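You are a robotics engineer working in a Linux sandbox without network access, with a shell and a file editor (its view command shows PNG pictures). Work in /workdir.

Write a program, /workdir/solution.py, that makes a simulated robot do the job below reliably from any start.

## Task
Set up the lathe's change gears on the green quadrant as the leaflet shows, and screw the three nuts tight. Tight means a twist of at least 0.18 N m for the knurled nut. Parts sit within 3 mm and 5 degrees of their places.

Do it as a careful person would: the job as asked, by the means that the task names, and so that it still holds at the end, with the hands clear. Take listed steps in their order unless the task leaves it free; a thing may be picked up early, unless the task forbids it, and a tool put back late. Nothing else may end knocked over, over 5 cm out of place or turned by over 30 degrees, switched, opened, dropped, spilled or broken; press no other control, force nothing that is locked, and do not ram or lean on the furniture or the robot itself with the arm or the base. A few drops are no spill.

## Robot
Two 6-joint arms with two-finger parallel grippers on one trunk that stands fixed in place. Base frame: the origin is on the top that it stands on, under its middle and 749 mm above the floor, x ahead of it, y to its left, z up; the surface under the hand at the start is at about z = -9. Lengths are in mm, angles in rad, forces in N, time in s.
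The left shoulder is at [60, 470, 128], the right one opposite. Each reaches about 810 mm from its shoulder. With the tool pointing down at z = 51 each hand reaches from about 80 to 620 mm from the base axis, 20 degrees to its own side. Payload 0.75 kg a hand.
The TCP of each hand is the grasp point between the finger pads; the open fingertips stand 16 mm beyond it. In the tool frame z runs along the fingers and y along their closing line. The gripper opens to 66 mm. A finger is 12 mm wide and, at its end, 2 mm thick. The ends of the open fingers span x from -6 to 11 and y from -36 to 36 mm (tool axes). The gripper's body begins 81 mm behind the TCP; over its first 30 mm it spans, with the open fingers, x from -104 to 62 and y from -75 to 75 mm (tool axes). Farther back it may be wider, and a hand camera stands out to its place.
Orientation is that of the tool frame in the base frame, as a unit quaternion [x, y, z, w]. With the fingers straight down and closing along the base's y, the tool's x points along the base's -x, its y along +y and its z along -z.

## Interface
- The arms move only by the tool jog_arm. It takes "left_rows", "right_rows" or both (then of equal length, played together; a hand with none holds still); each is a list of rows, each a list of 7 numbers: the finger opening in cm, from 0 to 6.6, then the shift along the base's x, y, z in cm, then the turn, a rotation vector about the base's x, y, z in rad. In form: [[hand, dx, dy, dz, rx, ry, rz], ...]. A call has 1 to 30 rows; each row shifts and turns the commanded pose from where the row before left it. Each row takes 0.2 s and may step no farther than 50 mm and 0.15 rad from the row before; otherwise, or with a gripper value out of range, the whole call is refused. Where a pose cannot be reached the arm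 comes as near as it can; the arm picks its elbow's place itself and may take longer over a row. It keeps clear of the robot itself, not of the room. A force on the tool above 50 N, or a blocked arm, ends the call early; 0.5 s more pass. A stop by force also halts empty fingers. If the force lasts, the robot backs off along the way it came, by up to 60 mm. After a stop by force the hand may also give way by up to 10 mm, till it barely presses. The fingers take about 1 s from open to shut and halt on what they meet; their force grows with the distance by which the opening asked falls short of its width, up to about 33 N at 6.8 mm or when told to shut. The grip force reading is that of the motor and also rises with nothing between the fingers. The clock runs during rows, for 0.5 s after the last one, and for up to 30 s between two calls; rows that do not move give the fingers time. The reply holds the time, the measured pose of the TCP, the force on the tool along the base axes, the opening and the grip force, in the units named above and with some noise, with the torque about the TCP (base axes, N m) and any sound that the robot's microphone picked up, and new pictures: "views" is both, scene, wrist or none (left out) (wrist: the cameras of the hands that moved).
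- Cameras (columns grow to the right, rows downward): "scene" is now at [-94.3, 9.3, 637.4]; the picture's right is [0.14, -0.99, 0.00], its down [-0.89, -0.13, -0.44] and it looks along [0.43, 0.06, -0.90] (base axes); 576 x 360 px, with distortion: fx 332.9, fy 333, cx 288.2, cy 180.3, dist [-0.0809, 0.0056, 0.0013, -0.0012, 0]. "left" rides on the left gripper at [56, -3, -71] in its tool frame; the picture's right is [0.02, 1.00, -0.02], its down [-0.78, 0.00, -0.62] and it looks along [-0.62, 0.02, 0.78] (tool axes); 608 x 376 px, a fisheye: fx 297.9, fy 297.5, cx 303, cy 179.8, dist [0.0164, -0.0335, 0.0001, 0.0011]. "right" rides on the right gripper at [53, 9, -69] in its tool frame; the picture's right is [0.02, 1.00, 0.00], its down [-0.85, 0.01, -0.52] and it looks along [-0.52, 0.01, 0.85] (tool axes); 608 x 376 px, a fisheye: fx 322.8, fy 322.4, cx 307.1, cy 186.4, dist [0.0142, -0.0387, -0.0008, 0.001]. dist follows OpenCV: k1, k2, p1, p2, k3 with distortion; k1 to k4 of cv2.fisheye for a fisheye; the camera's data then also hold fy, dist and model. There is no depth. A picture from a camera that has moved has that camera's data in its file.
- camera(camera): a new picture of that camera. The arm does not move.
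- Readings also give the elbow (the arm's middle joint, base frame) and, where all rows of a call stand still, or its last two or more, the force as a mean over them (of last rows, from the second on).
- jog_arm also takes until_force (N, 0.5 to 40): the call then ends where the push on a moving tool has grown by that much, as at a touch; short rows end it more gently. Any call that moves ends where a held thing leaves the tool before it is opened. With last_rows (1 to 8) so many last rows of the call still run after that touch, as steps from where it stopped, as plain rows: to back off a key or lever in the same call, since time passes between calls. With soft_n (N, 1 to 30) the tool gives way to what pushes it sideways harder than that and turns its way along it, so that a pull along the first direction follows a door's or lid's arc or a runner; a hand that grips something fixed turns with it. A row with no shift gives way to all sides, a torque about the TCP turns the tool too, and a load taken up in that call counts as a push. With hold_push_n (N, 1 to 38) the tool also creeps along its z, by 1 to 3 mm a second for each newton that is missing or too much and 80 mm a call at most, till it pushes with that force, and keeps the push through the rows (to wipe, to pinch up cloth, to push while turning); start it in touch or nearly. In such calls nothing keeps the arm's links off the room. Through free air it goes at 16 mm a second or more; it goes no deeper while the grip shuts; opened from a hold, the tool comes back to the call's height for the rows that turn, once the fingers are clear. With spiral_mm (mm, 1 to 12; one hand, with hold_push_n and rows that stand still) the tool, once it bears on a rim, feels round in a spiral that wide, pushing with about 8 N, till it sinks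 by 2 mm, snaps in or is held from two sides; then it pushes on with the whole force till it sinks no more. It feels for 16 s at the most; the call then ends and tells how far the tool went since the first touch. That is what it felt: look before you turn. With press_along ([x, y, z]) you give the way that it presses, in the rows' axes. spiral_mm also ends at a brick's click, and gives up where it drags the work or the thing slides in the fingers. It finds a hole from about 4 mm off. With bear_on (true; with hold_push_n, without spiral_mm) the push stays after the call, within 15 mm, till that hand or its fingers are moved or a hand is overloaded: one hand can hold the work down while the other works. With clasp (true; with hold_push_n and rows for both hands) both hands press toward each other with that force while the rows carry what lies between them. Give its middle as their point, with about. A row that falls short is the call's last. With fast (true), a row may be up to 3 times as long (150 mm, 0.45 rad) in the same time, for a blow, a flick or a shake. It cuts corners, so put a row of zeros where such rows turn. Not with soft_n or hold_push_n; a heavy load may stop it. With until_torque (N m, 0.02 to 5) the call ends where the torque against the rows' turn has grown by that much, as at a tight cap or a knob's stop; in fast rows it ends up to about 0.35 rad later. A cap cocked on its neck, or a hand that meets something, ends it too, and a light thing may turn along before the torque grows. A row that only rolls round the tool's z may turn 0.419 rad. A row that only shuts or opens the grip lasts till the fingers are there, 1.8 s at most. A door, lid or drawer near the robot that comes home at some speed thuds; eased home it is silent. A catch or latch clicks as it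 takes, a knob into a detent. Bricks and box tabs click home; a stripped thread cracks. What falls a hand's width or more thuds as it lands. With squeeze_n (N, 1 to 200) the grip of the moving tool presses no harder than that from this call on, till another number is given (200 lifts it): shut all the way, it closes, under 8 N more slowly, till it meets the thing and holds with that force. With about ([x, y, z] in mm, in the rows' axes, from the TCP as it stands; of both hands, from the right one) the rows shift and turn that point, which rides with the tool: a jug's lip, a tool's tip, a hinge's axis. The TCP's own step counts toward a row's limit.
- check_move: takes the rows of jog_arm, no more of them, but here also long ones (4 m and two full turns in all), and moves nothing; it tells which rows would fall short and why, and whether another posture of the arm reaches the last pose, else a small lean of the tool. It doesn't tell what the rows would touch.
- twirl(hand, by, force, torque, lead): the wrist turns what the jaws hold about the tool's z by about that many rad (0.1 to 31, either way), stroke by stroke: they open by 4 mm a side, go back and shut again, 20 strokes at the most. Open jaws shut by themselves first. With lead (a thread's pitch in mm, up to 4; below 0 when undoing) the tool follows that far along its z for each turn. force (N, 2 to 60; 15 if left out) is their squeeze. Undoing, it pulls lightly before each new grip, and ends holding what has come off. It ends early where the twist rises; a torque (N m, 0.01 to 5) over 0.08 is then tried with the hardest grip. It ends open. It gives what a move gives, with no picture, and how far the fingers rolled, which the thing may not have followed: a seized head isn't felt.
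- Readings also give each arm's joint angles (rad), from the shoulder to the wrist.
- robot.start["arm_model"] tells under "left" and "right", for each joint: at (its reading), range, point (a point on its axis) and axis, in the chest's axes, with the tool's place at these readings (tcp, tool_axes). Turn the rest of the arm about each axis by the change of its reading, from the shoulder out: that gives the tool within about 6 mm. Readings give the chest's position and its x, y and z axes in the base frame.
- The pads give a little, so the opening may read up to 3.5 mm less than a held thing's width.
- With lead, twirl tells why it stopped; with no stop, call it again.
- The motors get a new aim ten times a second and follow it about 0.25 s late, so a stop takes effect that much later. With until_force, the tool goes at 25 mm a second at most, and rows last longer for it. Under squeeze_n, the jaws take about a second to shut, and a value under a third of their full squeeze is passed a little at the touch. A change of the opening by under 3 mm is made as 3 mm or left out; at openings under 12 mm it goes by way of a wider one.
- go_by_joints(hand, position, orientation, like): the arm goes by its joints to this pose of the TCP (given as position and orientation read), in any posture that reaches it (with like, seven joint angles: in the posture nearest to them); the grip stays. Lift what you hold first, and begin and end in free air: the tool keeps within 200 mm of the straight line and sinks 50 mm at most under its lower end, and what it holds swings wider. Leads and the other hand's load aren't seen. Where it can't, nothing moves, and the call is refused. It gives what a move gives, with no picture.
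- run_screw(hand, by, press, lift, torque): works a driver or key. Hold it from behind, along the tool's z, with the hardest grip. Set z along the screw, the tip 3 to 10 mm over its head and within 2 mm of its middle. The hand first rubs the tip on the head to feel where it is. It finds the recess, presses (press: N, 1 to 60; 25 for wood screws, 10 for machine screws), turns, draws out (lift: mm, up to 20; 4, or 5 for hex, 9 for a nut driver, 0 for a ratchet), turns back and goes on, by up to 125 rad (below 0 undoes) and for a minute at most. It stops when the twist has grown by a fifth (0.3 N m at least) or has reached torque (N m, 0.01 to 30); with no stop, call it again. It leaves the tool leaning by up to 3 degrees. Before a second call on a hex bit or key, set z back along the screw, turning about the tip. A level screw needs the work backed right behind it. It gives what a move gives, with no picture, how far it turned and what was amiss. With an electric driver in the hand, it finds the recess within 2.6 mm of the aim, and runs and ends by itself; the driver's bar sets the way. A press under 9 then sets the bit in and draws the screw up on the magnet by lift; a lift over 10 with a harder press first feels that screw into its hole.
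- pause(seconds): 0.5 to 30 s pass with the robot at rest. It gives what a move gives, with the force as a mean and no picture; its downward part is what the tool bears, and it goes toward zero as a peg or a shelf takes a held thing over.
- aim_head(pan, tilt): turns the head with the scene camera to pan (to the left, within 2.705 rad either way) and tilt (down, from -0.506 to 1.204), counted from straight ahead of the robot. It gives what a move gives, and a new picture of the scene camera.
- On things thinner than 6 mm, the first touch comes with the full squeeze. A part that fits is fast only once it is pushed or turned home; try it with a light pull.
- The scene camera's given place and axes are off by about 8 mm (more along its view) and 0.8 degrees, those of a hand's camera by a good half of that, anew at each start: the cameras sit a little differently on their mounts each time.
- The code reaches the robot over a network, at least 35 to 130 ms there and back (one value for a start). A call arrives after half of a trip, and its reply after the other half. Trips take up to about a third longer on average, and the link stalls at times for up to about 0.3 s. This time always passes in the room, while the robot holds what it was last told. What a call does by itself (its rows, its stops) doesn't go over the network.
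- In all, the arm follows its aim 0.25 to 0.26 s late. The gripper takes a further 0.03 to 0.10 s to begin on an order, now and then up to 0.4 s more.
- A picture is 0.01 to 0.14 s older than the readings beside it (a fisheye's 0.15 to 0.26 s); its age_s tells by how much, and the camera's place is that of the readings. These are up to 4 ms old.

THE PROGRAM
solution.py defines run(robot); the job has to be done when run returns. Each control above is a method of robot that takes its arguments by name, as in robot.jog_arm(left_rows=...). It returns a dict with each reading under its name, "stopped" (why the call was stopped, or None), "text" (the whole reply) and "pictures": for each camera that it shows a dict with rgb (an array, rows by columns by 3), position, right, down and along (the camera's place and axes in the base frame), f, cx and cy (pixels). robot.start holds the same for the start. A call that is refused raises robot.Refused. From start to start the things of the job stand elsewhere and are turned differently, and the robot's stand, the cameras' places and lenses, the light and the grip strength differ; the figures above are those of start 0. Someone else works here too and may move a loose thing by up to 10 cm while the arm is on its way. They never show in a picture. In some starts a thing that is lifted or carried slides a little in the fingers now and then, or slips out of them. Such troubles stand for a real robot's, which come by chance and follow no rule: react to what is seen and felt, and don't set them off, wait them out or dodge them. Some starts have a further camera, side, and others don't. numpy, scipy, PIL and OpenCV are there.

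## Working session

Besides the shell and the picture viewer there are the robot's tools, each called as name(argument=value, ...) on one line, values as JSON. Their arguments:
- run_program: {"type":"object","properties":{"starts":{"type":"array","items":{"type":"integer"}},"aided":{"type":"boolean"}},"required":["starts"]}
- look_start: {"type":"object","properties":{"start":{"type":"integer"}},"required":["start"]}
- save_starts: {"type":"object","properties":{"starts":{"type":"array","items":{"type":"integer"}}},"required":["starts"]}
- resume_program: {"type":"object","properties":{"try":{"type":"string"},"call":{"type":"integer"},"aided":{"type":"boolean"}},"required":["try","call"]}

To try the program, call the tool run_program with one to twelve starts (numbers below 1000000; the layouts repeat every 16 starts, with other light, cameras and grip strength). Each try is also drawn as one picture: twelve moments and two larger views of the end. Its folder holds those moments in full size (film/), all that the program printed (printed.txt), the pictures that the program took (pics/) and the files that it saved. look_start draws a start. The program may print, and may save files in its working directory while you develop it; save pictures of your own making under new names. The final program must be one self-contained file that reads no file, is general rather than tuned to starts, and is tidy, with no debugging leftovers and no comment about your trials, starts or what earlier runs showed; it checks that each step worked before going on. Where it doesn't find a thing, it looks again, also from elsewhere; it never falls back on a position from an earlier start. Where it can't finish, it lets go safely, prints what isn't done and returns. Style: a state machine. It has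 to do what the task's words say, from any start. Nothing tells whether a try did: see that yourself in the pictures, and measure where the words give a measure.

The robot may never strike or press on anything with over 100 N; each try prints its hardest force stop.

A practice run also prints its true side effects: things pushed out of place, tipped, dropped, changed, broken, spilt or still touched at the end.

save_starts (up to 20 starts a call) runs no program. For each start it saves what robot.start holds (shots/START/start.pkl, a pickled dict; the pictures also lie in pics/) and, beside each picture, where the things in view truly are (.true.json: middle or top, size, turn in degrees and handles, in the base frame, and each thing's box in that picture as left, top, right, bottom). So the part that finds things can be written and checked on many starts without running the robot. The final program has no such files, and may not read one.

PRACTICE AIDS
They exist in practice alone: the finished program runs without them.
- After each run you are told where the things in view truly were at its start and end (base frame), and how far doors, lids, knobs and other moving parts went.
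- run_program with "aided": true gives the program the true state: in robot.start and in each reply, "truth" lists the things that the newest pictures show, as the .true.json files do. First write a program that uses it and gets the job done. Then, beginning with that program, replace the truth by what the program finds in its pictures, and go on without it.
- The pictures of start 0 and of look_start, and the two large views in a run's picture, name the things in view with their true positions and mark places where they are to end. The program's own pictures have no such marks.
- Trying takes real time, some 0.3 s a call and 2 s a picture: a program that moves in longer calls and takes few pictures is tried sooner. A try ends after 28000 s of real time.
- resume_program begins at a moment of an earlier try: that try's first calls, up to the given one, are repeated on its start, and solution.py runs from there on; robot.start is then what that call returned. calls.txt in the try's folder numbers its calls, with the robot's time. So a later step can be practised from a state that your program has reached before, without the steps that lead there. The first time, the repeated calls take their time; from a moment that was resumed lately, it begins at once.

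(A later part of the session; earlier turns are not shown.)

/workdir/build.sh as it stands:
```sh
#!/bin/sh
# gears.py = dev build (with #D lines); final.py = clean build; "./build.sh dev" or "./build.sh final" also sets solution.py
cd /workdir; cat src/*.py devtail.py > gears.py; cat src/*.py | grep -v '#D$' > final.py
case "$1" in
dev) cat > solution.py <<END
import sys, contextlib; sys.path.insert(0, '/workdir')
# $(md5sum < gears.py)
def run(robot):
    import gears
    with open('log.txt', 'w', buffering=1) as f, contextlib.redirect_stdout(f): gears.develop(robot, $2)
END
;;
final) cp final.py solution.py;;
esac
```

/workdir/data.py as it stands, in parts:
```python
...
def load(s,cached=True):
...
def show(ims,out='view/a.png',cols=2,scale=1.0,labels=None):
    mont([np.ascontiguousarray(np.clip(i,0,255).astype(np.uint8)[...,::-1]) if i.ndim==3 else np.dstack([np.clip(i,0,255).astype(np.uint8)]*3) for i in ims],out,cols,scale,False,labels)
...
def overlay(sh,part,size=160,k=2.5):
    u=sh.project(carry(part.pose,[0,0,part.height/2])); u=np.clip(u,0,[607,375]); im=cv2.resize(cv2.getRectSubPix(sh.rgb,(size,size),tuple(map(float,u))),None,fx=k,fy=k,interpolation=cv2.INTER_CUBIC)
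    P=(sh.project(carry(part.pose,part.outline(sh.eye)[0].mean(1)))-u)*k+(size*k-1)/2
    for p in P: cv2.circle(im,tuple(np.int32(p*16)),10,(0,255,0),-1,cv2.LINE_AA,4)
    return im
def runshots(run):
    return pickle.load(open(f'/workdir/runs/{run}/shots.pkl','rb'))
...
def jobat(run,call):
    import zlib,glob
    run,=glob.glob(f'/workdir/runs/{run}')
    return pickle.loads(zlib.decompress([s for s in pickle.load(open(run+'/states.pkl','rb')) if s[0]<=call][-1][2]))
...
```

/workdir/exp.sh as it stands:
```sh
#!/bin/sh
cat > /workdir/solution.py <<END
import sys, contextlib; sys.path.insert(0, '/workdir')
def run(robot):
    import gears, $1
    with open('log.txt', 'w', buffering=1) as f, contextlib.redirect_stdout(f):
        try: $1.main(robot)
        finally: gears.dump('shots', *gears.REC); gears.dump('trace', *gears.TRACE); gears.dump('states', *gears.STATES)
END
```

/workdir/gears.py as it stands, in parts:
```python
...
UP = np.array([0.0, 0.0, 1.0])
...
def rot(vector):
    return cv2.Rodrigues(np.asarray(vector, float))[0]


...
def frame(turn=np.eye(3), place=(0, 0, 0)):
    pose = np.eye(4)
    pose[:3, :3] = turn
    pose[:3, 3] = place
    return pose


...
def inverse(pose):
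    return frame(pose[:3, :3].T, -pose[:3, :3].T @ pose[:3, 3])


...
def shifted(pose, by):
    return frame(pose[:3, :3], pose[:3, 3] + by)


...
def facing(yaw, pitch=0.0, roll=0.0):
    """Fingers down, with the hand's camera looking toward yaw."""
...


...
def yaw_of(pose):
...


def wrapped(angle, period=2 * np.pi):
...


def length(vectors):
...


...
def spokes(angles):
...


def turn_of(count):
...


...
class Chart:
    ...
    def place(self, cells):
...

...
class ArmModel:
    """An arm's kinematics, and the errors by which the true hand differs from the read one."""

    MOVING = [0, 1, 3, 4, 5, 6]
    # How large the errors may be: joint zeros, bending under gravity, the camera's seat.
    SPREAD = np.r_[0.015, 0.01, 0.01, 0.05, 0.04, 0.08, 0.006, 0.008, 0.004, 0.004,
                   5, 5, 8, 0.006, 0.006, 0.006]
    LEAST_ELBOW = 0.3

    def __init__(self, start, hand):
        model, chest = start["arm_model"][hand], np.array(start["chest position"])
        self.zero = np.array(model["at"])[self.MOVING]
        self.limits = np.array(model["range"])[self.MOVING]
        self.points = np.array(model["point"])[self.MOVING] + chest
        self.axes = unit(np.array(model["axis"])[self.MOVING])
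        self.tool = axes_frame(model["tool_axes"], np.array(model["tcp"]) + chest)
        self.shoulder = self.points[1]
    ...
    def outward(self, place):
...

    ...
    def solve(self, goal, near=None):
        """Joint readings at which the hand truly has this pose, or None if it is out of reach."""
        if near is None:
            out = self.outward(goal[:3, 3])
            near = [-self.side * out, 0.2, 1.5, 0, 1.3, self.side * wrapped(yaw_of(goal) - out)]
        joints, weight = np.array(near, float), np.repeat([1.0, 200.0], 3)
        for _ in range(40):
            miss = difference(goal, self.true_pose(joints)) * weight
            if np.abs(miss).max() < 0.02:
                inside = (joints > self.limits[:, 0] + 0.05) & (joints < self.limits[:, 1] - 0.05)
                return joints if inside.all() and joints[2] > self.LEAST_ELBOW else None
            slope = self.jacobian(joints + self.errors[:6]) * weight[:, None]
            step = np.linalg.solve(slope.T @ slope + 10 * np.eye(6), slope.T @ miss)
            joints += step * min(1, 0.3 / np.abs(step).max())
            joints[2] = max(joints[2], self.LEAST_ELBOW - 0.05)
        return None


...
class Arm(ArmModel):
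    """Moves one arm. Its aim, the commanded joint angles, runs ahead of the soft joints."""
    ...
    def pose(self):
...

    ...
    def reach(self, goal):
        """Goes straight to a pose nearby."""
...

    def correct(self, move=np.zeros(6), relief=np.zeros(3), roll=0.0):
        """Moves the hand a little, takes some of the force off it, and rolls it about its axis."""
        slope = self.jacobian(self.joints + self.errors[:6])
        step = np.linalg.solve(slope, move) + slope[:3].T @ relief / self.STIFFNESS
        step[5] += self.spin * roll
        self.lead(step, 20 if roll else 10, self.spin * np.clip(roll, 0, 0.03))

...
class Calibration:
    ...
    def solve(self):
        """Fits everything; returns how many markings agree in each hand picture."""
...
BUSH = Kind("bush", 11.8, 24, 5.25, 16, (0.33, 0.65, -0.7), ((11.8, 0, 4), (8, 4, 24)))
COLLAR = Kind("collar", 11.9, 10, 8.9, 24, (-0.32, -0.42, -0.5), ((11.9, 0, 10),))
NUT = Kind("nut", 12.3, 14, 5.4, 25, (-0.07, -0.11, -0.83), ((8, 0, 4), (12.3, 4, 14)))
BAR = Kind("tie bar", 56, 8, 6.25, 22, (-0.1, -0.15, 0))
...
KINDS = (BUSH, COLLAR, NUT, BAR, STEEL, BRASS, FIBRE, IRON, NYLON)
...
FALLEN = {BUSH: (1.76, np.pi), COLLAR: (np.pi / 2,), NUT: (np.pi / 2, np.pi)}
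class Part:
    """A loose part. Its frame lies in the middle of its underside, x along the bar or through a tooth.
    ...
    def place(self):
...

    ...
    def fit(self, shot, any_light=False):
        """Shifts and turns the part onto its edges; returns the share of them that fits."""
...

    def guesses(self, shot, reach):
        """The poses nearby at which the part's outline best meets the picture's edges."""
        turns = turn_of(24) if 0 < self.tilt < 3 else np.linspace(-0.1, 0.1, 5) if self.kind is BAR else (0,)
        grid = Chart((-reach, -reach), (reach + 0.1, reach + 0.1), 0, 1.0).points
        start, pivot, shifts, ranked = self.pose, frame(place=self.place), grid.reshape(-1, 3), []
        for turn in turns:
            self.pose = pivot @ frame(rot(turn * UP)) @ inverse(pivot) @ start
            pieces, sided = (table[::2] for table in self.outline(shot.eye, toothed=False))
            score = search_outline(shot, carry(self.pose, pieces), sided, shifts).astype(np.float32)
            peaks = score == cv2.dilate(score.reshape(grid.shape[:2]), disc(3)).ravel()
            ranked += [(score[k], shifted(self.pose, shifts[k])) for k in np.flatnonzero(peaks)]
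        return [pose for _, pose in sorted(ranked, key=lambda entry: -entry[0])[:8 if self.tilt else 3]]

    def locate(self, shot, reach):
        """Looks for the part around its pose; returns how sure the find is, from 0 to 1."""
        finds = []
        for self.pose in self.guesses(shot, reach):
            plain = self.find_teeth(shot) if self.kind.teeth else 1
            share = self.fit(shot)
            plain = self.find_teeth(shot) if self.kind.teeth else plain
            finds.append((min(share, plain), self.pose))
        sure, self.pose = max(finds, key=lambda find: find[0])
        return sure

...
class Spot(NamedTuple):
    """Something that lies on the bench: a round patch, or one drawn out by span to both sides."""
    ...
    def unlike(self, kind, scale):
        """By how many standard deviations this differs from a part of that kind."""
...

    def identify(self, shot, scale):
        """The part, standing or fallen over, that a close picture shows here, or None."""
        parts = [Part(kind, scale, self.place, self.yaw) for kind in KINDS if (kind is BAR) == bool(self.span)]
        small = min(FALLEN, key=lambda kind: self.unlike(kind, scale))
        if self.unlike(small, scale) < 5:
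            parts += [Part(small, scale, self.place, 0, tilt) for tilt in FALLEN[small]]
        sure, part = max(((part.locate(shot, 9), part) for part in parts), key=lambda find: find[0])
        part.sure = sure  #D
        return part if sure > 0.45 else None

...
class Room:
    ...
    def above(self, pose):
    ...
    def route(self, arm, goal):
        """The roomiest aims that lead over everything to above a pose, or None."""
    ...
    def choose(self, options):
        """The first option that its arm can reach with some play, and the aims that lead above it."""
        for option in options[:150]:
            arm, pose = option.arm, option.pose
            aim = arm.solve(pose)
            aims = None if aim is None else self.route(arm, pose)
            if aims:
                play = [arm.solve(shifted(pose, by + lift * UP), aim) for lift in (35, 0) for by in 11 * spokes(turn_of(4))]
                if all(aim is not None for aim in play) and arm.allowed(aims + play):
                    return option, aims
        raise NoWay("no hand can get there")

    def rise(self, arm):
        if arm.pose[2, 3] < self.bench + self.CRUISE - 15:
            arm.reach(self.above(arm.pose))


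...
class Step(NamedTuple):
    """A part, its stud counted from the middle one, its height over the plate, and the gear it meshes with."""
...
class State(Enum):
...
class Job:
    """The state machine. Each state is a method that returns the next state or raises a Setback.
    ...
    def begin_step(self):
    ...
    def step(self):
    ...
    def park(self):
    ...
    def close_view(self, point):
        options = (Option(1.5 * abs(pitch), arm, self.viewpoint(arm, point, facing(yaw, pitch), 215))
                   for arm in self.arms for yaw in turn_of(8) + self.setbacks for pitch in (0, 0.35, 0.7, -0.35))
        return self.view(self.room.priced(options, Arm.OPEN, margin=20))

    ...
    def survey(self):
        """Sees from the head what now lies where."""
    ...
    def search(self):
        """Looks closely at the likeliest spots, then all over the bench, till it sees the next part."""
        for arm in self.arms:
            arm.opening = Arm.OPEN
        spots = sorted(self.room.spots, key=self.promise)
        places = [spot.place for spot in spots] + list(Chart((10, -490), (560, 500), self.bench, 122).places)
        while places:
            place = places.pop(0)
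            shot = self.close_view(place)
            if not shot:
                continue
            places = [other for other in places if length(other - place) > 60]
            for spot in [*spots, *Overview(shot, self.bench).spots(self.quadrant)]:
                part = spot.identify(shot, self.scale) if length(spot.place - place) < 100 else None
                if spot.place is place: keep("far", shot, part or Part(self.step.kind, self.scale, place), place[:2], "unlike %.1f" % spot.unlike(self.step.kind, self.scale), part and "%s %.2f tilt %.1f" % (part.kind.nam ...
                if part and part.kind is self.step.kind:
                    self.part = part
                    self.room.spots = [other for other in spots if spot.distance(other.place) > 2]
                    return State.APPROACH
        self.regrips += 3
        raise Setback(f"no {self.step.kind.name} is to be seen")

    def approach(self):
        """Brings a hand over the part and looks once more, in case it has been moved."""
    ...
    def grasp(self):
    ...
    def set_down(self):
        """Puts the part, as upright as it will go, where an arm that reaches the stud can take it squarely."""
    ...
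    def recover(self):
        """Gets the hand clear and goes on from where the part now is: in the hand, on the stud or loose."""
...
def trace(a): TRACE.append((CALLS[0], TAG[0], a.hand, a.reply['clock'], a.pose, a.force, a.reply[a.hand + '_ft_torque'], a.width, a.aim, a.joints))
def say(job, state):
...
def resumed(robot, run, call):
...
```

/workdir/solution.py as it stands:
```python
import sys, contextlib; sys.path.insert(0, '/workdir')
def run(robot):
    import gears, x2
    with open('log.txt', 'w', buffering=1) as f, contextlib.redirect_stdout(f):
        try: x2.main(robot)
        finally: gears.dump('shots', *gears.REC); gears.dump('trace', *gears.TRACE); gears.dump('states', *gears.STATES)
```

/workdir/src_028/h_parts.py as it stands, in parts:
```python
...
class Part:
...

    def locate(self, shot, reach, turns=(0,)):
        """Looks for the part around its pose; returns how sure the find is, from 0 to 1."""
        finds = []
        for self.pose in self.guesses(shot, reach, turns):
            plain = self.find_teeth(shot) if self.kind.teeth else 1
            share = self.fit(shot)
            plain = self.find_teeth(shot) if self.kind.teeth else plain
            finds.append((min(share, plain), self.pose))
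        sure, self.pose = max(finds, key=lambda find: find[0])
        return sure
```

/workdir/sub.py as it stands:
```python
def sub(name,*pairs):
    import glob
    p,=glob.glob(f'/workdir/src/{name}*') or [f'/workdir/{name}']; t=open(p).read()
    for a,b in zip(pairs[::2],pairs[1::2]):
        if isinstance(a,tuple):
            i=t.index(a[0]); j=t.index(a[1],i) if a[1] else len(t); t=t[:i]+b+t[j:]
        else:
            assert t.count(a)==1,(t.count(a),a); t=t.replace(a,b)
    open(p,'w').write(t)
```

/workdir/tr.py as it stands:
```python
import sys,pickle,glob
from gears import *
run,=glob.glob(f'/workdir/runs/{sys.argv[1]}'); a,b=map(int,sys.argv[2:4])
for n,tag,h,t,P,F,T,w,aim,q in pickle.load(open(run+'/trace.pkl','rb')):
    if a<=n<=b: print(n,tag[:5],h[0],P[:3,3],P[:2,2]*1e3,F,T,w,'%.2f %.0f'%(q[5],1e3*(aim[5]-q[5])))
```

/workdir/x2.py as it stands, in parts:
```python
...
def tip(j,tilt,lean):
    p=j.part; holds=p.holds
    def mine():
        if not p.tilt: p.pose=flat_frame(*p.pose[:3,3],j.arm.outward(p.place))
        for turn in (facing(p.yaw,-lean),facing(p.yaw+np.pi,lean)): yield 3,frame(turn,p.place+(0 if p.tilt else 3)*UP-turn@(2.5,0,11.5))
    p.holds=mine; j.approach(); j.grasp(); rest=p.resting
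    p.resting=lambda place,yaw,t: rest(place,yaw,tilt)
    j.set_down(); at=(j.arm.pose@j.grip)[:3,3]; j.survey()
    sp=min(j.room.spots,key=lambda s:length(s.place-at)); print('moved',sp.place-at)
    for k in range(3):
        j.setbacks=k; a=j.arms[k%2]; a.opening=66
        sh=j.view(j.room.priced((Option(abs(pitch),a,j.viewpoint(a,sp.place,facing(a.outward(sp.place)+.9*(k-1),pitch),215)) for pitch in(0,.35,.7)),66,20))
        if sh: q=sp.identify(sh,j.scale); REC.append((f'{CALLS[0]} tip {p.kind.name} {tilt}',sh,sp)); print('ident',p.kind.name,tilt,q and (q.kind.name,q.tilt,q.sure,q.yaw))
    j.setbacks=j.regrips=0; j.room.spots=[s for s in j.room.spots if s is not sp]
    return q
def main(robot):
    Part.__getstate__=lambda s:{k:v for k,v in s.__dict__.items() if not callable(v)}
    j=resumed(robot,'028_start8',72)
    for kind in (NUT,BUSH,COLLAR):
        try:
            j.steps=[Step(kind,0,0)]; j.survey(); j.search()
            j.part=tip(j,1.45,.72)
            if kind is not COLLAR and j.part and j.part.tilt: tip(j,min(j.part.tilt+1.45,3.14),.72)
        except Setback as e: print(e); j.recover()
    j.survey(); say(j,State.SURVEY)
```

```bash
cd /workdir && export OMP_NUM_THREADS=1 OPENBLAS_NUM_THREADS=1 && python3 - <<'E'
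from data import *
j=jobat('028_start8',73); a=j.arms[0]
for lean in(0,-.2,-.4,-.6,-.72):
    print(lean,[None if q is None else round(float(q[4]),2) for r in(150,200,300,400,500,600,680) for q in [a.solve(frame(facing(-1,lean),a.shoulder*(1,1,0)+r*spokes(-1)+15*UP))]])
from sub import sub
sub('j_',"aims = None if aim is None else self.route(arm, pose)","aims = None if aim is None or aim[4] < Arm.LEAST_WRIST else self.route(arm, pose)")
sub('c_',"    LEAST_ELBOW = 0.3\n","    # Elbow and wrist stay bent, since the hand cannot be steered when they are straight.\n    LEAST_ELBOW, LEAST_WRIST = 0.3, 0.33\n")
sub('k_',"for pitch in (0, 0.35, 0.7, -0.35))","for pitch in (0, 0.3, -0.3, -0.6))")
sub('x2.py',("        if not p.tilt: p.pose","    p.resting=lambda"),'''        for y in ([p.yaw] if p.tilt else turn_of(12)):
          for turn in (facing(y,-lean),facing(y+np.pi,lean))[:2 if p.tilt else 1]: yield 3,frame(turn,p.place+(0 if p.tilt else 3)*UP-turn@(2.5,0,11.5))
    p.holds=mine; j.approach(); j.grasp(); rest=p.resting
    if not p.tilt: j.grip=j.grip@frame(rot(yaw_of(inverse(j.grip))*UP))
''',"in(0,.35,.7)","in(0,-.3,-.6)")
E
./build.sh
```

```text
0 [0.82, 0.79, 0.84, 0.98, 1.19, None, None]
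-0.2 [0.67, 0.59, 0.59, 0.71, 0.89, 1.19, None]
-0.4 [0.53, 0.36, 0.32, 0.41, 0.58, 0.82, None]
-0.6 [None, 0.09, 0.01, 0.1, 0.26, 0.48, 0.75]
-0.72 [None, None, -0.21, -0.1, 0.06, 0.28, 0.52]
```

resume_program(try="028_start8", call=72)

```text
start 8: the program ran to its end; ended at 580 s after 218 calls; force stops 0; side effects: none; picture: runs/031_start8/film.png
truly, at the start (base frame, mm): steel change gear middle [381.0, 112.0, 1.0], turned -15.0 degrees; iron change gear middle [440.0, -119.0, 1.0], turned -144.0 degrees; brass change gear middle [417.0, -204.0, 1.0], turned 33.0 degrees; fibre change gear middle [348.0, -359.0, 1.0], turned 76.0 degrees; gear bush middle [132.0, 242.0, 8.0], turned 104.0 degrees; gear bush middle [88.0, 328.0, 8.0], turned 36.0 degrees; gear bush middle [292.0, 321.0, 8.0], turned 139.0 degrees; spacer collar middle [347.0, -121.0, 1.0], turned -10.0 degrees; spacer collar middle [127.0, -118.0, 1.0], turned 1.0 degrees; tie bar middle [25.0, -130.0, 0.0], turned -20.0 degrees; knurled nut middle [136.0, 76.0, 3.0], turned 22.0 degrees; knurled nut middle [292.0, -215.0, 3.0], turned -1.0 degrees; knurled nut middle [273.0, -258.0, 3.0], turned 20.0 degrees; leaflet middle [591.0, 43.0, 119.0], turned -86.0 degrees; nylon change gear middle [414.0, 249.0, 1.0], turned -68.0 degrees
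truly, at the end (base frame, mm):
```

```bash
cd /workdir; cat runs/031*/log.txt | cut -c1-200
```

```text
  far [143.9  75.2] unlike 1.4 nut 0.84 tilt 0.0
  seen left sure 0.82 [-0.1 -0.4  0. ]
  shut w -1.6 sure 0.70 [ 0.2  0.6 -0.4]
  put [171.1  95.7] 0.5 [-0.2  1.8  6.9]
moved [ 14.4  -1.7 -12.2]
ident nut 1.45 ('nut', 1.5707963267948966, 0.7913516759872437, 0.5206502909010386)
ident nut 1.45 ('nut', 1.5707963267948966, 0.5783903002738953, 0.5273372418421793)
ident nut 1.45 ('nut', 1.5707963267948966, 0.7056609392166138, 0.5225457876836215)
no hand can get there
  far [301.4 319.1] unlike 1.3 bush 0.84 tilt 0.0
  seen left sure 0.67 [0.1 0.1 0.4]
  shut w -1.4 sure 0.43 [ 0.7  0.5 -1.6]
  put [350.3 230.4] 1.3 [-0.4  0.5  7.7]
moved [  8.2   3.7 -13.6]
ident bush 1.45 ('bush', 1.76, 0.5938456654548645, 0.5361869155097052)
ident bush 1.45 ('bush', 1.76, 0.6680902242660522, 0.528733079238429)
ident bush 1.45 ('bush', 1.76, 0.7693475484848022, 0.532570239297534)
  seen left sure 0.48 [-0.2  0.1  0.3]
the fingers did not shut on the bush
  far [ 132.4 -118.7] unlike 1.9 collar 0.83 tilt 0.0
  seen right sure 0.68 [ 1.3  0.8 -0.7]
  shut w -1.3 sure 0.73 [-0.2  0.2 -0.9]
  put [ 395.9 -291.5] -0.2 [-1.9 -1.1  6.7]
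moved [  9.8  -9.1 -11.6]
ident collar 1.45 ('collar', 1.5707963267948966, 0.6861912608146667, -3.6671845966258565)
290 survey == collar on the middle stud
```

```bash
cd /workdir && export OMP_NUM_THREADS=1 OPENBLAS_NUM_THREADS=1 && cat > x3.py <<'E'
from gears import *
import x2
def main(robot):
    Part.__getstate__=lambda s:{k:v for k,v in s.__dict__.items() if not callable(v)}
    j=resumed(robot,'031_start8',290)
    try: j.steps=[Step(NUT,0,0)]; j.survey(); j.search(); print(j.part.tilt); j.part.tilt and x2.tip(j,2.65,.36)
    except Setback as e: print(e); j.recover()
    Job.prepare=lambda s:State.SURVEY
    ident=Spot.identify
    for kind,at in ((NUT,(190,100)),(BUSH,(358,234)),(COLLAR,(405,-300))):
        j.steps=[Step(kind,0,0)]; j.begin_step(); last=[np.array(at)]
        Job.promise=lambda s,sp: length(sp.place[:2]-last[0])+200*(sp.unlike(kind,s.scale)>4)
        try:
            for k in range(4):
                j.survey(); say(j,State.SEARCH); j.search()
                if not j.part.tilt: break
                j.approach(); j.grasp(); j.set_down(); last[0]=j.arm.pose[:2,3]
        except Setback as e: print(e); j.recover()
    j.park()
E
./exp.sh x3
```

```text
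(no output)
```

resume_program(try="031_start8", call=290)

```text
start 8: the program crashed; ended at 618 s after 11 calls; force stops 0; side effects: none; picture: runs/032_start8/film.png
truly, at the start (base frame, mm): steel change gear middle [381.0, 112.0, 1.0], turned -15.0 degrees; iron change gear middle [440.0, -119.0, 1.0], turned -144.0 degrees; brass change gear middle [417.0, -204.0, 1.0], turned 33.0 degrees; fibre change gear middle [348.0, -359.0, 1.0], turned 76.0 degrees; gear bush middle [132.0, 242.0, 8.0], turned 104.0 degrees; gear bush middle [88.0, 328.0, 8.0], turned 36.0 degrees; gear bush middle [292.0, 321.0, 8.0], turned 139.0 degrees; spacer collar middle [347.0, -121.0, 1.0], turned -10.0 degrees; spacer collar middle [127.0, -118.0, 1.0], turned 1.0 degrees; tie bar middle [25.0, -130.0, 0.0], turned -20.0 degrees; knurled nut middle [136.0, 76.0, 3.0], turned 22.0 degrees; knurled nut middle [292.0, -215.0, 3.0], turned -1.0 degrees; knurled nut middle [273.0, -258.0, 3.0], turned 20.0 degrees; leaflet middle [591.0, 43.0, 119.0], turned -86.0 degrees; nylon change gear middle [414.0, 249.0, 1.0], turned -68.0 degrees
truly, at the end (base frame, mm): steel change gear middle [381.0, 112.0, 1.0], turned -15.0 degrees; iron change gear middle [440.0, -119.0, 1.0], turned -144.0 degrees; brass change gear middle [417.0, -204.0, 1.0], turned 33.0 degrees; fibre change gear middle [348.0, -359.0, 1.0], turned 76.0 degrees; gear bush middle [132.0, 242.0, 8.0], turned 104.0 degrees; gear bush middle [88.0, 328.0, 8.0], turned 36.0 degrees; gear bush middle [330.0, 225.0, 6.0], turned 123.0 degrees; spacer collar middle [347.0, -121.0, 1.0], turned -10.0 degrees; spacer collar middle [380.0, -286.0, 8.0], turned -119.0 degrees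; tie bar middle [25.0, -130.0, 0.0], turned -20.0 degrees; knurled nut middle [156.0, 84.0, 8.0], turned 120.0 degrees; knurled nut middle [292.0, -215.0, 3.0], turned -1.0 degrees; knurled nut middle [273.0, -258.0, 3.0], turned 20.0 degrees; nylon change gear middle [414.0, 249.0, 1.0], turned -68.0 degrees; leaflet middle [591.0, 43.0, 119.0], turned -86.0 degrees; small carton middle [598.0, -610.0, 12.0], turned -109.0 degrees
Traceback (most recent call last):
  File "/workdir/x3.py", line 6, in main
    try: j.steps=[Step(NUT,0,0)]; j.survey(); j.search(); print(j.part.tilt); j.part.tilt and x2.tip(j,2.65,.36)
                                                                                              ~~~~~~^^^^^^^^^^^^
  File "/workdir/x2.py", line 7, in tip
    p.holds=mine; j.approach(); j.grasp(); rest=p.resting
                                ~~~~~~~^^
  File "/workdir/gears.py", line 1450, in grasp
    arm.settle(shifted(goal, (26 if part.tilt else part.height + 6) * UP), (1.2, 4, 0.02))
    ~~~~~~~~~~^^^^^^^^^^^^^^^^^^^^^^^^^^^^^^^^^^^^^^^^^^^^^^^^^^^^^^^^^^^^^^^^^^^^^^^^^^^^
  File "/workdir/gears.py", line 433, in settle
    self.steer(goal)
    ~~~~~~~~~~^^^^^^
  File "/workdir/gears.py", line 423, in steer
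    self.correct(move, relief, roll)
    ~~~~~~~~~~~~^^^^^^^^^^^^^^^^^^^^
  File "/workdir/gears.py", line 407, in correct
    self.lead(step, 20 if roll else 10, self.spin * np.clip(roll, 0, 0.03))
    ~~~~~~~~~^^^^^^^^^^^^^^^^^^^^^^^^^^^^^^^^^^^^^^^^^^^^^^^^^^^^^^^^^^^^^^
  File "/workdir/gears.py", line 393, in lead
    self.play(*(aim - share * creep * np.eye(6)[5] for share in shares), pace=pace)
    ~~~~~~~~~^^^^^^^^^^^^^^^^^^^^^^^^^^^^^^^^^^^^^^^^^^^^^^^^^^^^^^^^^^^^^^^^^^^^^^
  File "/workdir/gears.py", line 373, in play
    raise Setback(f"the {self.hand} arm was stopped: {reply['stopped'] or 'out of reach'}")
gears.Setback: the left arm was stopped: out of reach

During handling of the above exception, another exception occurred:

Traceback (most recent call last):
  File "solution.py", line 5, in run
    try: x3.main(robot)
         ~~~~~~~^^^^^^^
  File "/workdir/x3.py", line 7, in main
    except Setback as e: print(e); j.recover()
                                   ~~~~~~~~~^^
  File "/workdir/gears.py", line 1640, in recover
    self.room.rise(arm)
    ~~~~~~~~~~~~~~^^^^^
  File "/workdir/gears.py", line 1184, in rise
    arm.reach(self.above(arm.pose))
    ~~~~~~~~~^^^^^^^^^^^^^^^^^^^^^^
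  File "/workdir/gears.py", line 399, in reach
    raise Setback(f"the {self.hand} arm cannot reach there")
gears.Setback: the left arm cannot reach there
```

```bash
cd /workdir; cat runs/032*/log.txt | cut -c1-200
```

```text
  far [166.5  83.7] unlike 1.3 nut 0.81 tilt 1.6
1.5707963267948966
  seen left sure 0.67 [ 0.1 -0.4  0.1]
the left arm was stopped: out of reach
```

```bash
cd /workdir && export OMP_NUM_THREADS=1 OPENBLAS_NUM_THREADS=1 && python3 - <<'E'
from data import *
for t in pickle.load(open('runs/032_start8/trace.pkl','rb'))[-5:]: print(t[0],t[4][:3,3],t[4][:3,2],t[8],t[9])
E
```

```text
297 [164.78  87.13 125.08] [ 0.3   0.2  -0.93] [ 1.48  0.27  1.59 -0.37  1.49  2.11] [ 1.47  0.27  1.61 -0.36  1.49  2.11]
298 [161.74  82.79  64.21] [ 0.3   0.17 -0.94] [ 1.48  0.34  1.71 -0.38  1.3   2.18] [ 1.48  0.34  1.72 -0.38  1.29  2.17]
299 [161.94  83.    63.38] [ 0.3   0.17 -0.94] [ 1.48  0.34  1.71 -0.38  1.3   2.18] [ 1.48  0.35  1.72 -0.38  1.29  2.18]
300 [154.31  81.27  64.66] [ 0.14  0.39 -0.91] [ 1.34  0.7   1.16 -0.02  1.98  3.64] [ 1.44  0.5   1.48 -0.23  1.59  2.79]
301 [173.6   79.33  72.71] [-0.03  0.52 -0.85] [ 1.34  0.7   1.16 -0.02  1.98  3.64] [ 1.34  0.63  1.27 -0.14  1.83  3.06]
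```

```bash
cd /workdir && export OMP_NUM_THREADS=1 OPENBLAS_NUM_THREADS=1 && python3 - <<'E'
from data import *
ims=[];L=[]
for t,sh,p in runshots('031_start8')+runshots('032_start8')+[r for r in runshots('028_start8') if 'seen' in r[0] and int(r[0].split()[0])>1500][:3]:
    if isinstance(p,Spot): p=p.identify(sh,.992)
    elif p.kind is NUT and int(t.split()[0])>1000: p=Part(NUT,p.scale,p.pose[:3,3],0,np.pi/2); p.locate(sh,14)
    if not p.tilt: continue
    u=p.fit(sh); q=Part(p.kind,p.scale,np.r_[p.place[:2],-3.2],p.yaw+np.pi,p.tilt); v=q.fit(sh)
    ims.append(overlay(sh,p,80,3.2)); L.append(t[:9]+' %.2f %.2f'%(u,v))
show(ims,cols=5,labels=L)
E
```

```text
Traceback (most recent call last):
  File "<stdin>", line 3, in <module>
TypeError: can only concatenate tuple (not "list") to tuple
```

View /workdir/view/a.png

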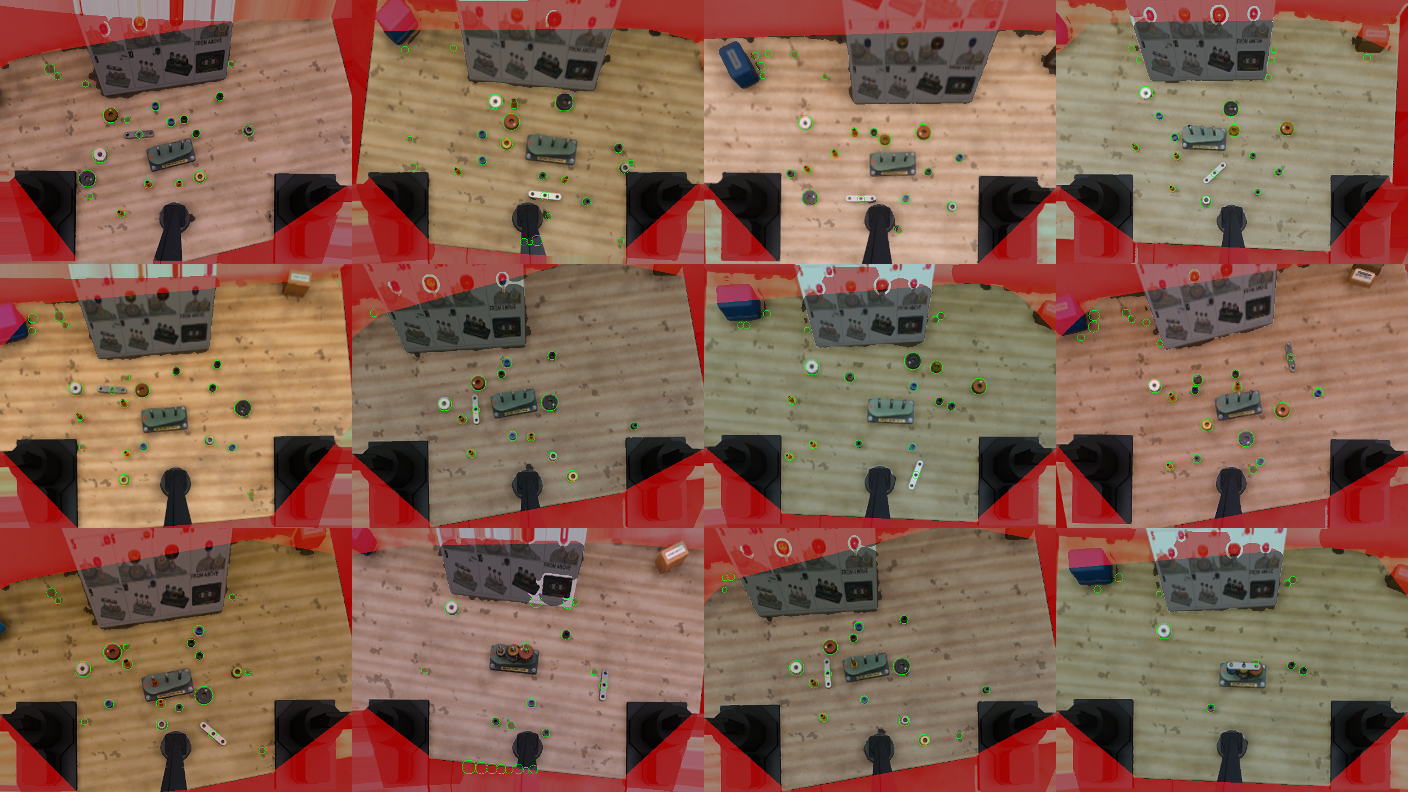

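```bash
cd /workdir && export OMP_NUM_THREADS=1 OPENBLAS_NUM_THREADS=1 && cat > t_i.py <<'E'
from data import *
ims=[];L=[]
for t,sh,p in [*runshots('031_start8'),*runshots('032_start8')]+[r for r in runshots('028_start8') if 'seen' in r[0] and int(r[0].split()[0])>1500][:3]:
    if isinstance(p,Spot): p=p.identify(sh,.992)
    elif p.kind is NUT and int(t.split()[0])>1000: p=Part(NUT,p.scale,p.pose[:3,3],0,np.pi/2); p.locate(sh,14)
    if not p.tilt: continue
    u=p.fit(sh); q=Part(p.kind,p.scale,np.r_[p.place[:2],-3.2],p.yaw+np.pi,p.tilt); v=q.fit(sh)
    ims.append(overlay(sh,p,80,2.8)); L.append(t[:9]+' %.2f %.2f'%(u,v))
show(ims,cols=5,labels=L)
E
python3 t_i.py
```

```text
(no output)
```

View /workdir/view/a.png

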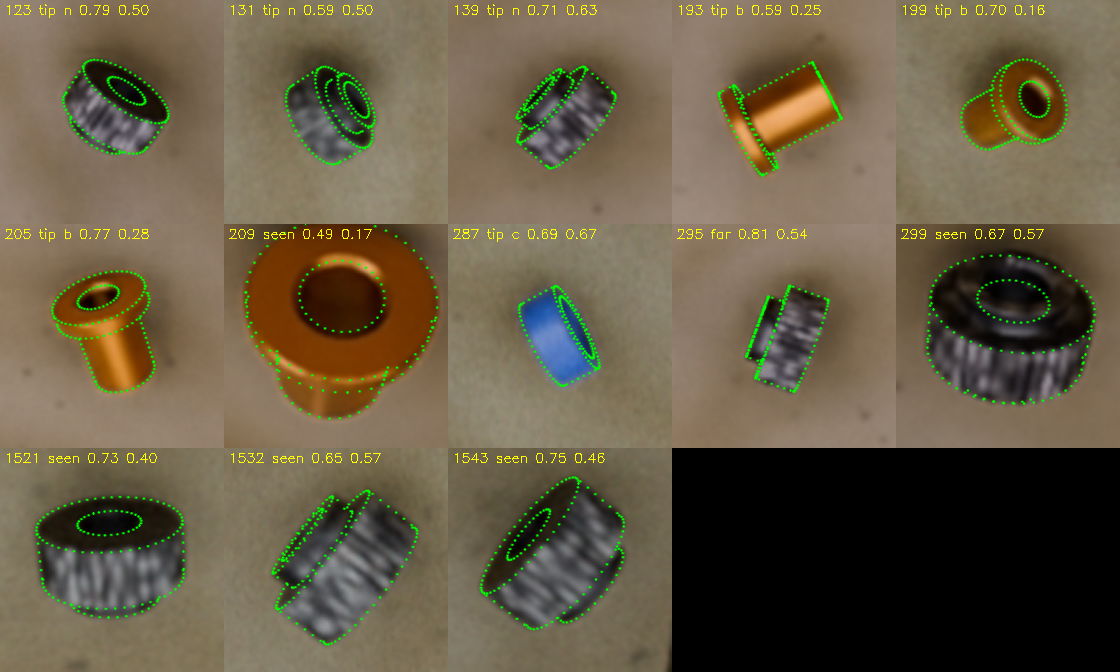

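```bash
cd /workdir && export OMP_NUM_THREADS=1 OPENBLAS_NUM_THREADS=1 && python3 - <<'E'
from sub import sub
sub('h_',"def guesses(self, shot, reach):","def guesses(self, shot, reach, turns):",
"        turns = turn_of(24) if 0 < self.tilt < 3 else np.linspace(-0.1, 0.1, 5) if self.kind is BAR else (0,)\n","",
"def locate(self, shot, reach):","def locate(self, shot, reach, turns=(0,)):","self.guesses(shot, reach)","self.guesses(shot, reach, turns)",
"[:8 if self.tilt else 3]","[:3 + len(turns) // 4]")
sub('i_',("        parts = [Part(kind","        part.sure"),'''        trials = [(BAR, 0, np.linspace(-0.1, 0.1, 5))] if self.span else [(kind, 0, (0,)) for kind in KINDS if kind is not BAR]
        small = min(FALLEN, key=lambda kind: self.unlike(kind, scale))
        if self.unlike(small, scale) < 5:
            trials += [(small, tilt, turn_of(24 if tilt < 3 else 1)) for tilt in FALLEN[small]]
        finds = []
        for kind, tilt, turns in trials:
            part = Part(kind, scale, self.place, self.yaw, tilt)
            finds.append((part.locate(shot, 9, turns) - 0.05 * bool(tilt), part))
        sure, part = max(finds, key=lambda find: find[0])
        part.finds = " ".join("%s%.0f:%.2f" % (p.kind.name[:2], p.tilt, u) for u, p in finds if u > sure - 0.3)  #D
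''')
sub('c_',('''        if near is None:
            out''','''        for _ in range(40)'''),'''        out = self.outward(goal[:3, 3])
        usual = [-self.side * out, 0.2, 1.5, 0, 1.3, self.side * wrapped(yaw_of(goal) - out)]
        joints, weight = np.array(usual if near is None else near, float), np.repeat([1.0, 200.0], 3)
        margin = 0.1 if near is None else -0.05
''',"self.limits[:, 0] + 0.05) & (joints < self.limits[:, 1] - 0.05)","self.limits[:, 0] + margin) & (joints < self.limits[:, 1] - margin)")
sub('d_',"        step[5] += self.spin * roll\n","        step /= max(np.abs(step).max() / 0.15, 1)\n        step[5] += self.spin * roll\n")
sub('j_',("        if arm.pose[2, 3] < self.bench",None),'''        """Lifts a hand straight up to where it travels, drawing it in if the arm is too short for that."""
        if arm.pose[2, 3] < self.bench + self.CRUISE - 15:
            goal = self.above(arm.pose)
            short = arm.solve(goal, arm.joints) is None
            arm.reach(shifted(goal, -30 * short * spokes(arm.outward(goal[:3, 3]))))


''')
sub('k_','part and "%s %.2f tilt %.1f" % (part.kind.name, part.sure, part.tilt))','part and part.finds)')
sub('x2.py','(q.kind.name,q.tilt,q.sure,q.yaw)','q.finds')
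E
./build.sh
```

```text
(no output)
```

resume_program(try="031_start8", call=290)

```text
start 8: the program ran to its end; ended at 817 s after 125 calls; force stops 0; side effects: none; picture: runs/033_start8/film.png
truly, at the start (base frame, mm): steel change gear middle [381.0, 112.0, 1.0], turned -15.0 degrees; iron change gear middle [440.0, -119.0, 1.0], turned -144.0 degrees; brass change gear middle [417.0, -204.0, 1.0], turned 33.0 degrees; fibre change gear middle [348.0, -359.0, 1.0], turned 76.0 degrees; gear bush middle [132.0, 242.0, 8.0], turned 104.0 degrees; gear bush middle [88.0, 328.0, 8.0], turned 36.0 degrees; gear bush middle [292.0, 321.0, 8.0], turned 139.0 degrees; spacer collar middle [347.0, -121.0, 1.0], turned -10.0 degrees; spacer collar middle [127.0, -118.0, 1.0], turned 1.0 degrees; tie bar middle [25.0, -130.0, 0.0], turned -20.0 degrees; knurled nut middle [136.0, 76.0, 3.0], turned 22.0 degrees; knurled nut middle [292.0, -215.0, 3.0], turned -1.0 degrees; knurled nut middle [273.0, -258.0, 3.0], turned 20.0 degrees; leaflet middle [591.0, 43.0, 119.0], turned -86.0 degrees; nylon change gear middle [414.0, 249.0, 1.0], turned -68.0 degrees
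truly, at the end (base frame, mm):
```

```bash
cd /workdir; cat runs/033*/log.txt | cut -c1-200
```

```text
  far [166.6  83.7] unlike 1.3 nu2:0.79
1.5707963267948966
  seen left sure 0.61 [-0.3  0.   0. ]
  shut w -1.6 sure 0.42 [ 0.3 -0.4  0.6]
the left arm was stopped: stopped in row 10 (left hand): the held thing left the tool; the commanded pose is now the measured one
320 search   far [193.4  98.1] unlike 1.2 bu0:0.40 co0:0.38 nu0:0.49 nu2:0.49 nu3:0.67
  seen left sure 0.56 [-0.2  0.2 -0. ]
the left hand met something
343 search   far [336.5 221.2] unlike 1.6 bu2:0.62
  seen left sure 0.57 [-0.3  0.  -0.1]
  shut w -1.4 sure 0.30 [-0.1  0.4 -0.7]
  put [350.1 195. ] 0.2 [ 0.6 -0.9  7.6]
386 search   far [353.8 194.9] unlike 1.5 bu0:0.86
392 search   far [ 390.9 -291.6] unlike 1.8 nu0:0.28 co2:0.55
  seen right sure 0.67 [ 1.6 -1.  -0.7]
  shut w -1.3 sure 0.51 [-0.1 -0.  -0.4]
the right arm was stopped: stopped in row 15 (right hand): the held thing left the tool; the commanded pose is now the measured one
```

```bash
cd /workdir && export OMP_NUM_THREADS=1 OPENBLAS_NUM_THREADS=1 && python3 tr.py 033* 308 315 | cut -c1-120;  python3 tr.py 033* 326 339 | cut -c1-120; python3 tr.py 033* 407 415 | cut -c1-120; python3 - <<'E'
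from data import *
R=runshots('033_start8'); show([overlay(sh,p,110,2) for t,sh,p in R],cols=6,labels=[r[0] for r in R])
for t in pickle.load(open('runs/033_start8/trace.pkl','rb')):
    if t[0] in(327,333): print(t[8],t[9])
E
```

```text
308  l [163.5  84.4  20. ] [303.  184.1] [-0.3 -0.5 -0.7] [-0.05, 0.02, -0.02] 43.0 2.21 5
309  l [164.   83.5  20. ] [304.5 178.7] [ 0.3  0.4 -1.5] [-0.02, 0.01, -0.04] 43.0 2.21 4
310  l [164.   83.5  20. ] [304.5 178.7] [ 0.7 -0.6 -1.4] [-0.04, 0.04, -0.03] 43.0 2.21 5
311  l [163.4  83.2  20.9] [305.  179.7] [-0.1  0.3 -2.1] [-0.05, 0.01, -0.07] 43.0 2.21 6
312  l [163.4  81.8  21.5] [306.8 174.7] [ 0.5 -1.6 -0.6] [0.04, 0.01, 0.04] 23.2 2.21 3
313  l [163.4  81.8  21.5] [306.8 174.7] [ 0.3 -2.4  0.1] [0.08, 0.0, 0.03] 23.2 2.21 3
314  l [162.5  83.  127.4] [313.8 181.1] [ 0.2 -0.4 -2.1] [-0.02, 0.01, -0.03] 0.0 2.11 -14
315  l [162.5  82.9 127.9] [313.8 181.5] [ 0.   0.3 -0.1] [-0.02, 0.06, 0.0] 35.0 2.11 2
326 searc l [190.7 100.  127.8] [652.2  21.3] [0.9 0.2 1.1] [0.05, 0.05, 0.01] 43.0 1.92 13
327 searc l [188.3  98.8  55.2] [664.2   4.6] [ 0.7 -0.6  1.4] [0.03, 0.0, 0.01] 43.0 2.14 5
328 searc l [188.2  98.8  54.9] [664.1   4.7] [-0.2 -0.4  0.8] [0.02, 0.01, 0.03] 43.0 2.14 5
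329 searc l [187.9  99.2  44.7] [661.4   0.4] [-0.1 -0.7  1.5] [0.09, 0.02, -0.01] 43.0 2.16 5
330 searc l [187.9  99.1  41.5] [660.6   1.7] [-0.1  0.4  2. ] [0.06, 0.02, 0.0] 43.0 2.16 7
331 searc l [188.8  99.4  25.3] [661.8   3.6] [-0.8 -0.6 -0.1] [0.04, -0.04, 0.05] 43.0 2.21 6
332 searc l [189.   99.6  17.8] [661.3   5.5] [0.  0.3 1.1] [0.06, 0.02, 0.03] 43.0 2.23 4
333 searc l [189.   99.5  15. ] [660.6   5.1] [-1.3 -0.1  3.4] [0.12, -0.01, 0.03] 43.0 2.24 4
334 searc l [189.   99.3  15. ] [661.8   4.4] [-3.2  2.4  8.4] [0.25, 0.12, 0.08] 43.5 2.24 3
335 searc l [188.9  99.1  15. ] [663.5   4.2] [-4.5  3.9 12.5] [0.33, 0.16, 0.12] 43.8 2.24 3
336 searc l [188.8  99.1  14.9] [668.5   3.6] [-5.4  4.9 16.4] [0.47, 0.11, 0.13] 44.0 2.25 -1
337 searc l [189.8 101.1 114.9] [666.9  24.7] [-0.9  0.  -2.1] [-0.03, 0.01, 0.0] 43.0 1.97 -16
339 searc l [189.3 104.9 121.4] [663.8  51.3] [-0.5 -0.5 -3. ] [-0.04, -0.03, 0.0] 43.0 1.92 2
407 searc r [ 384.1 -287.1   18.4] [ 447.8 -254.9] [ 0.  -0.6  1.4] [0.04, 0.02, 0.04] 42.0 1.88 -0
408 searc r [ 383.4 -285.8   17.4] [ 448.1 -249.8] [0.2 0.7 0.9] [-0.04, 0.02, -0.04] 22.5 1.88 -2
409 searc r [ 383.4 -285.8   17.4] [ 449. -250.] [0.4 0.5 1. ] [-0.01, 0.06, -0.02] 22.5 1.88 -2
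410 searc r [ 381.7 -285.9  123.7] [ 447.9 -259.9] [ 0.2 -0.5 -1.5] [0.02, -0.05, 0.01] 0.0 1.60 -34
411 searc r [ 381.8 -285.9  124. ] [ 449.2 -260.7] [ 0.2 -0.   0. ] [0.05, 0.04, 0.05] 34.0 1.60 -0
413 searc r [ 305.5 -419.9  215.6] [  28.2 -165.6] [ 0.  -0.1 -1.4] [0.04, -0.09, 0.01] 34.0 0.54 -549
414 searc r [ 279.2 -468.7  251.6] [-28.5  -5.3] [-0.1  0.7 -1.9] [-0.01, -0.01, -0.03] 34.0 0.01 -13
[ 1.59  0.28  1.99 -0.9   1.1   2.14] [ 1.59  0.29  1.99 -0.89  1.11  2.14]
[ 1.58  0.38  2.02 -0.95  1.03  2.24] [ 1.59  0.38  2.02 -0.94  1.03  2.24]
```

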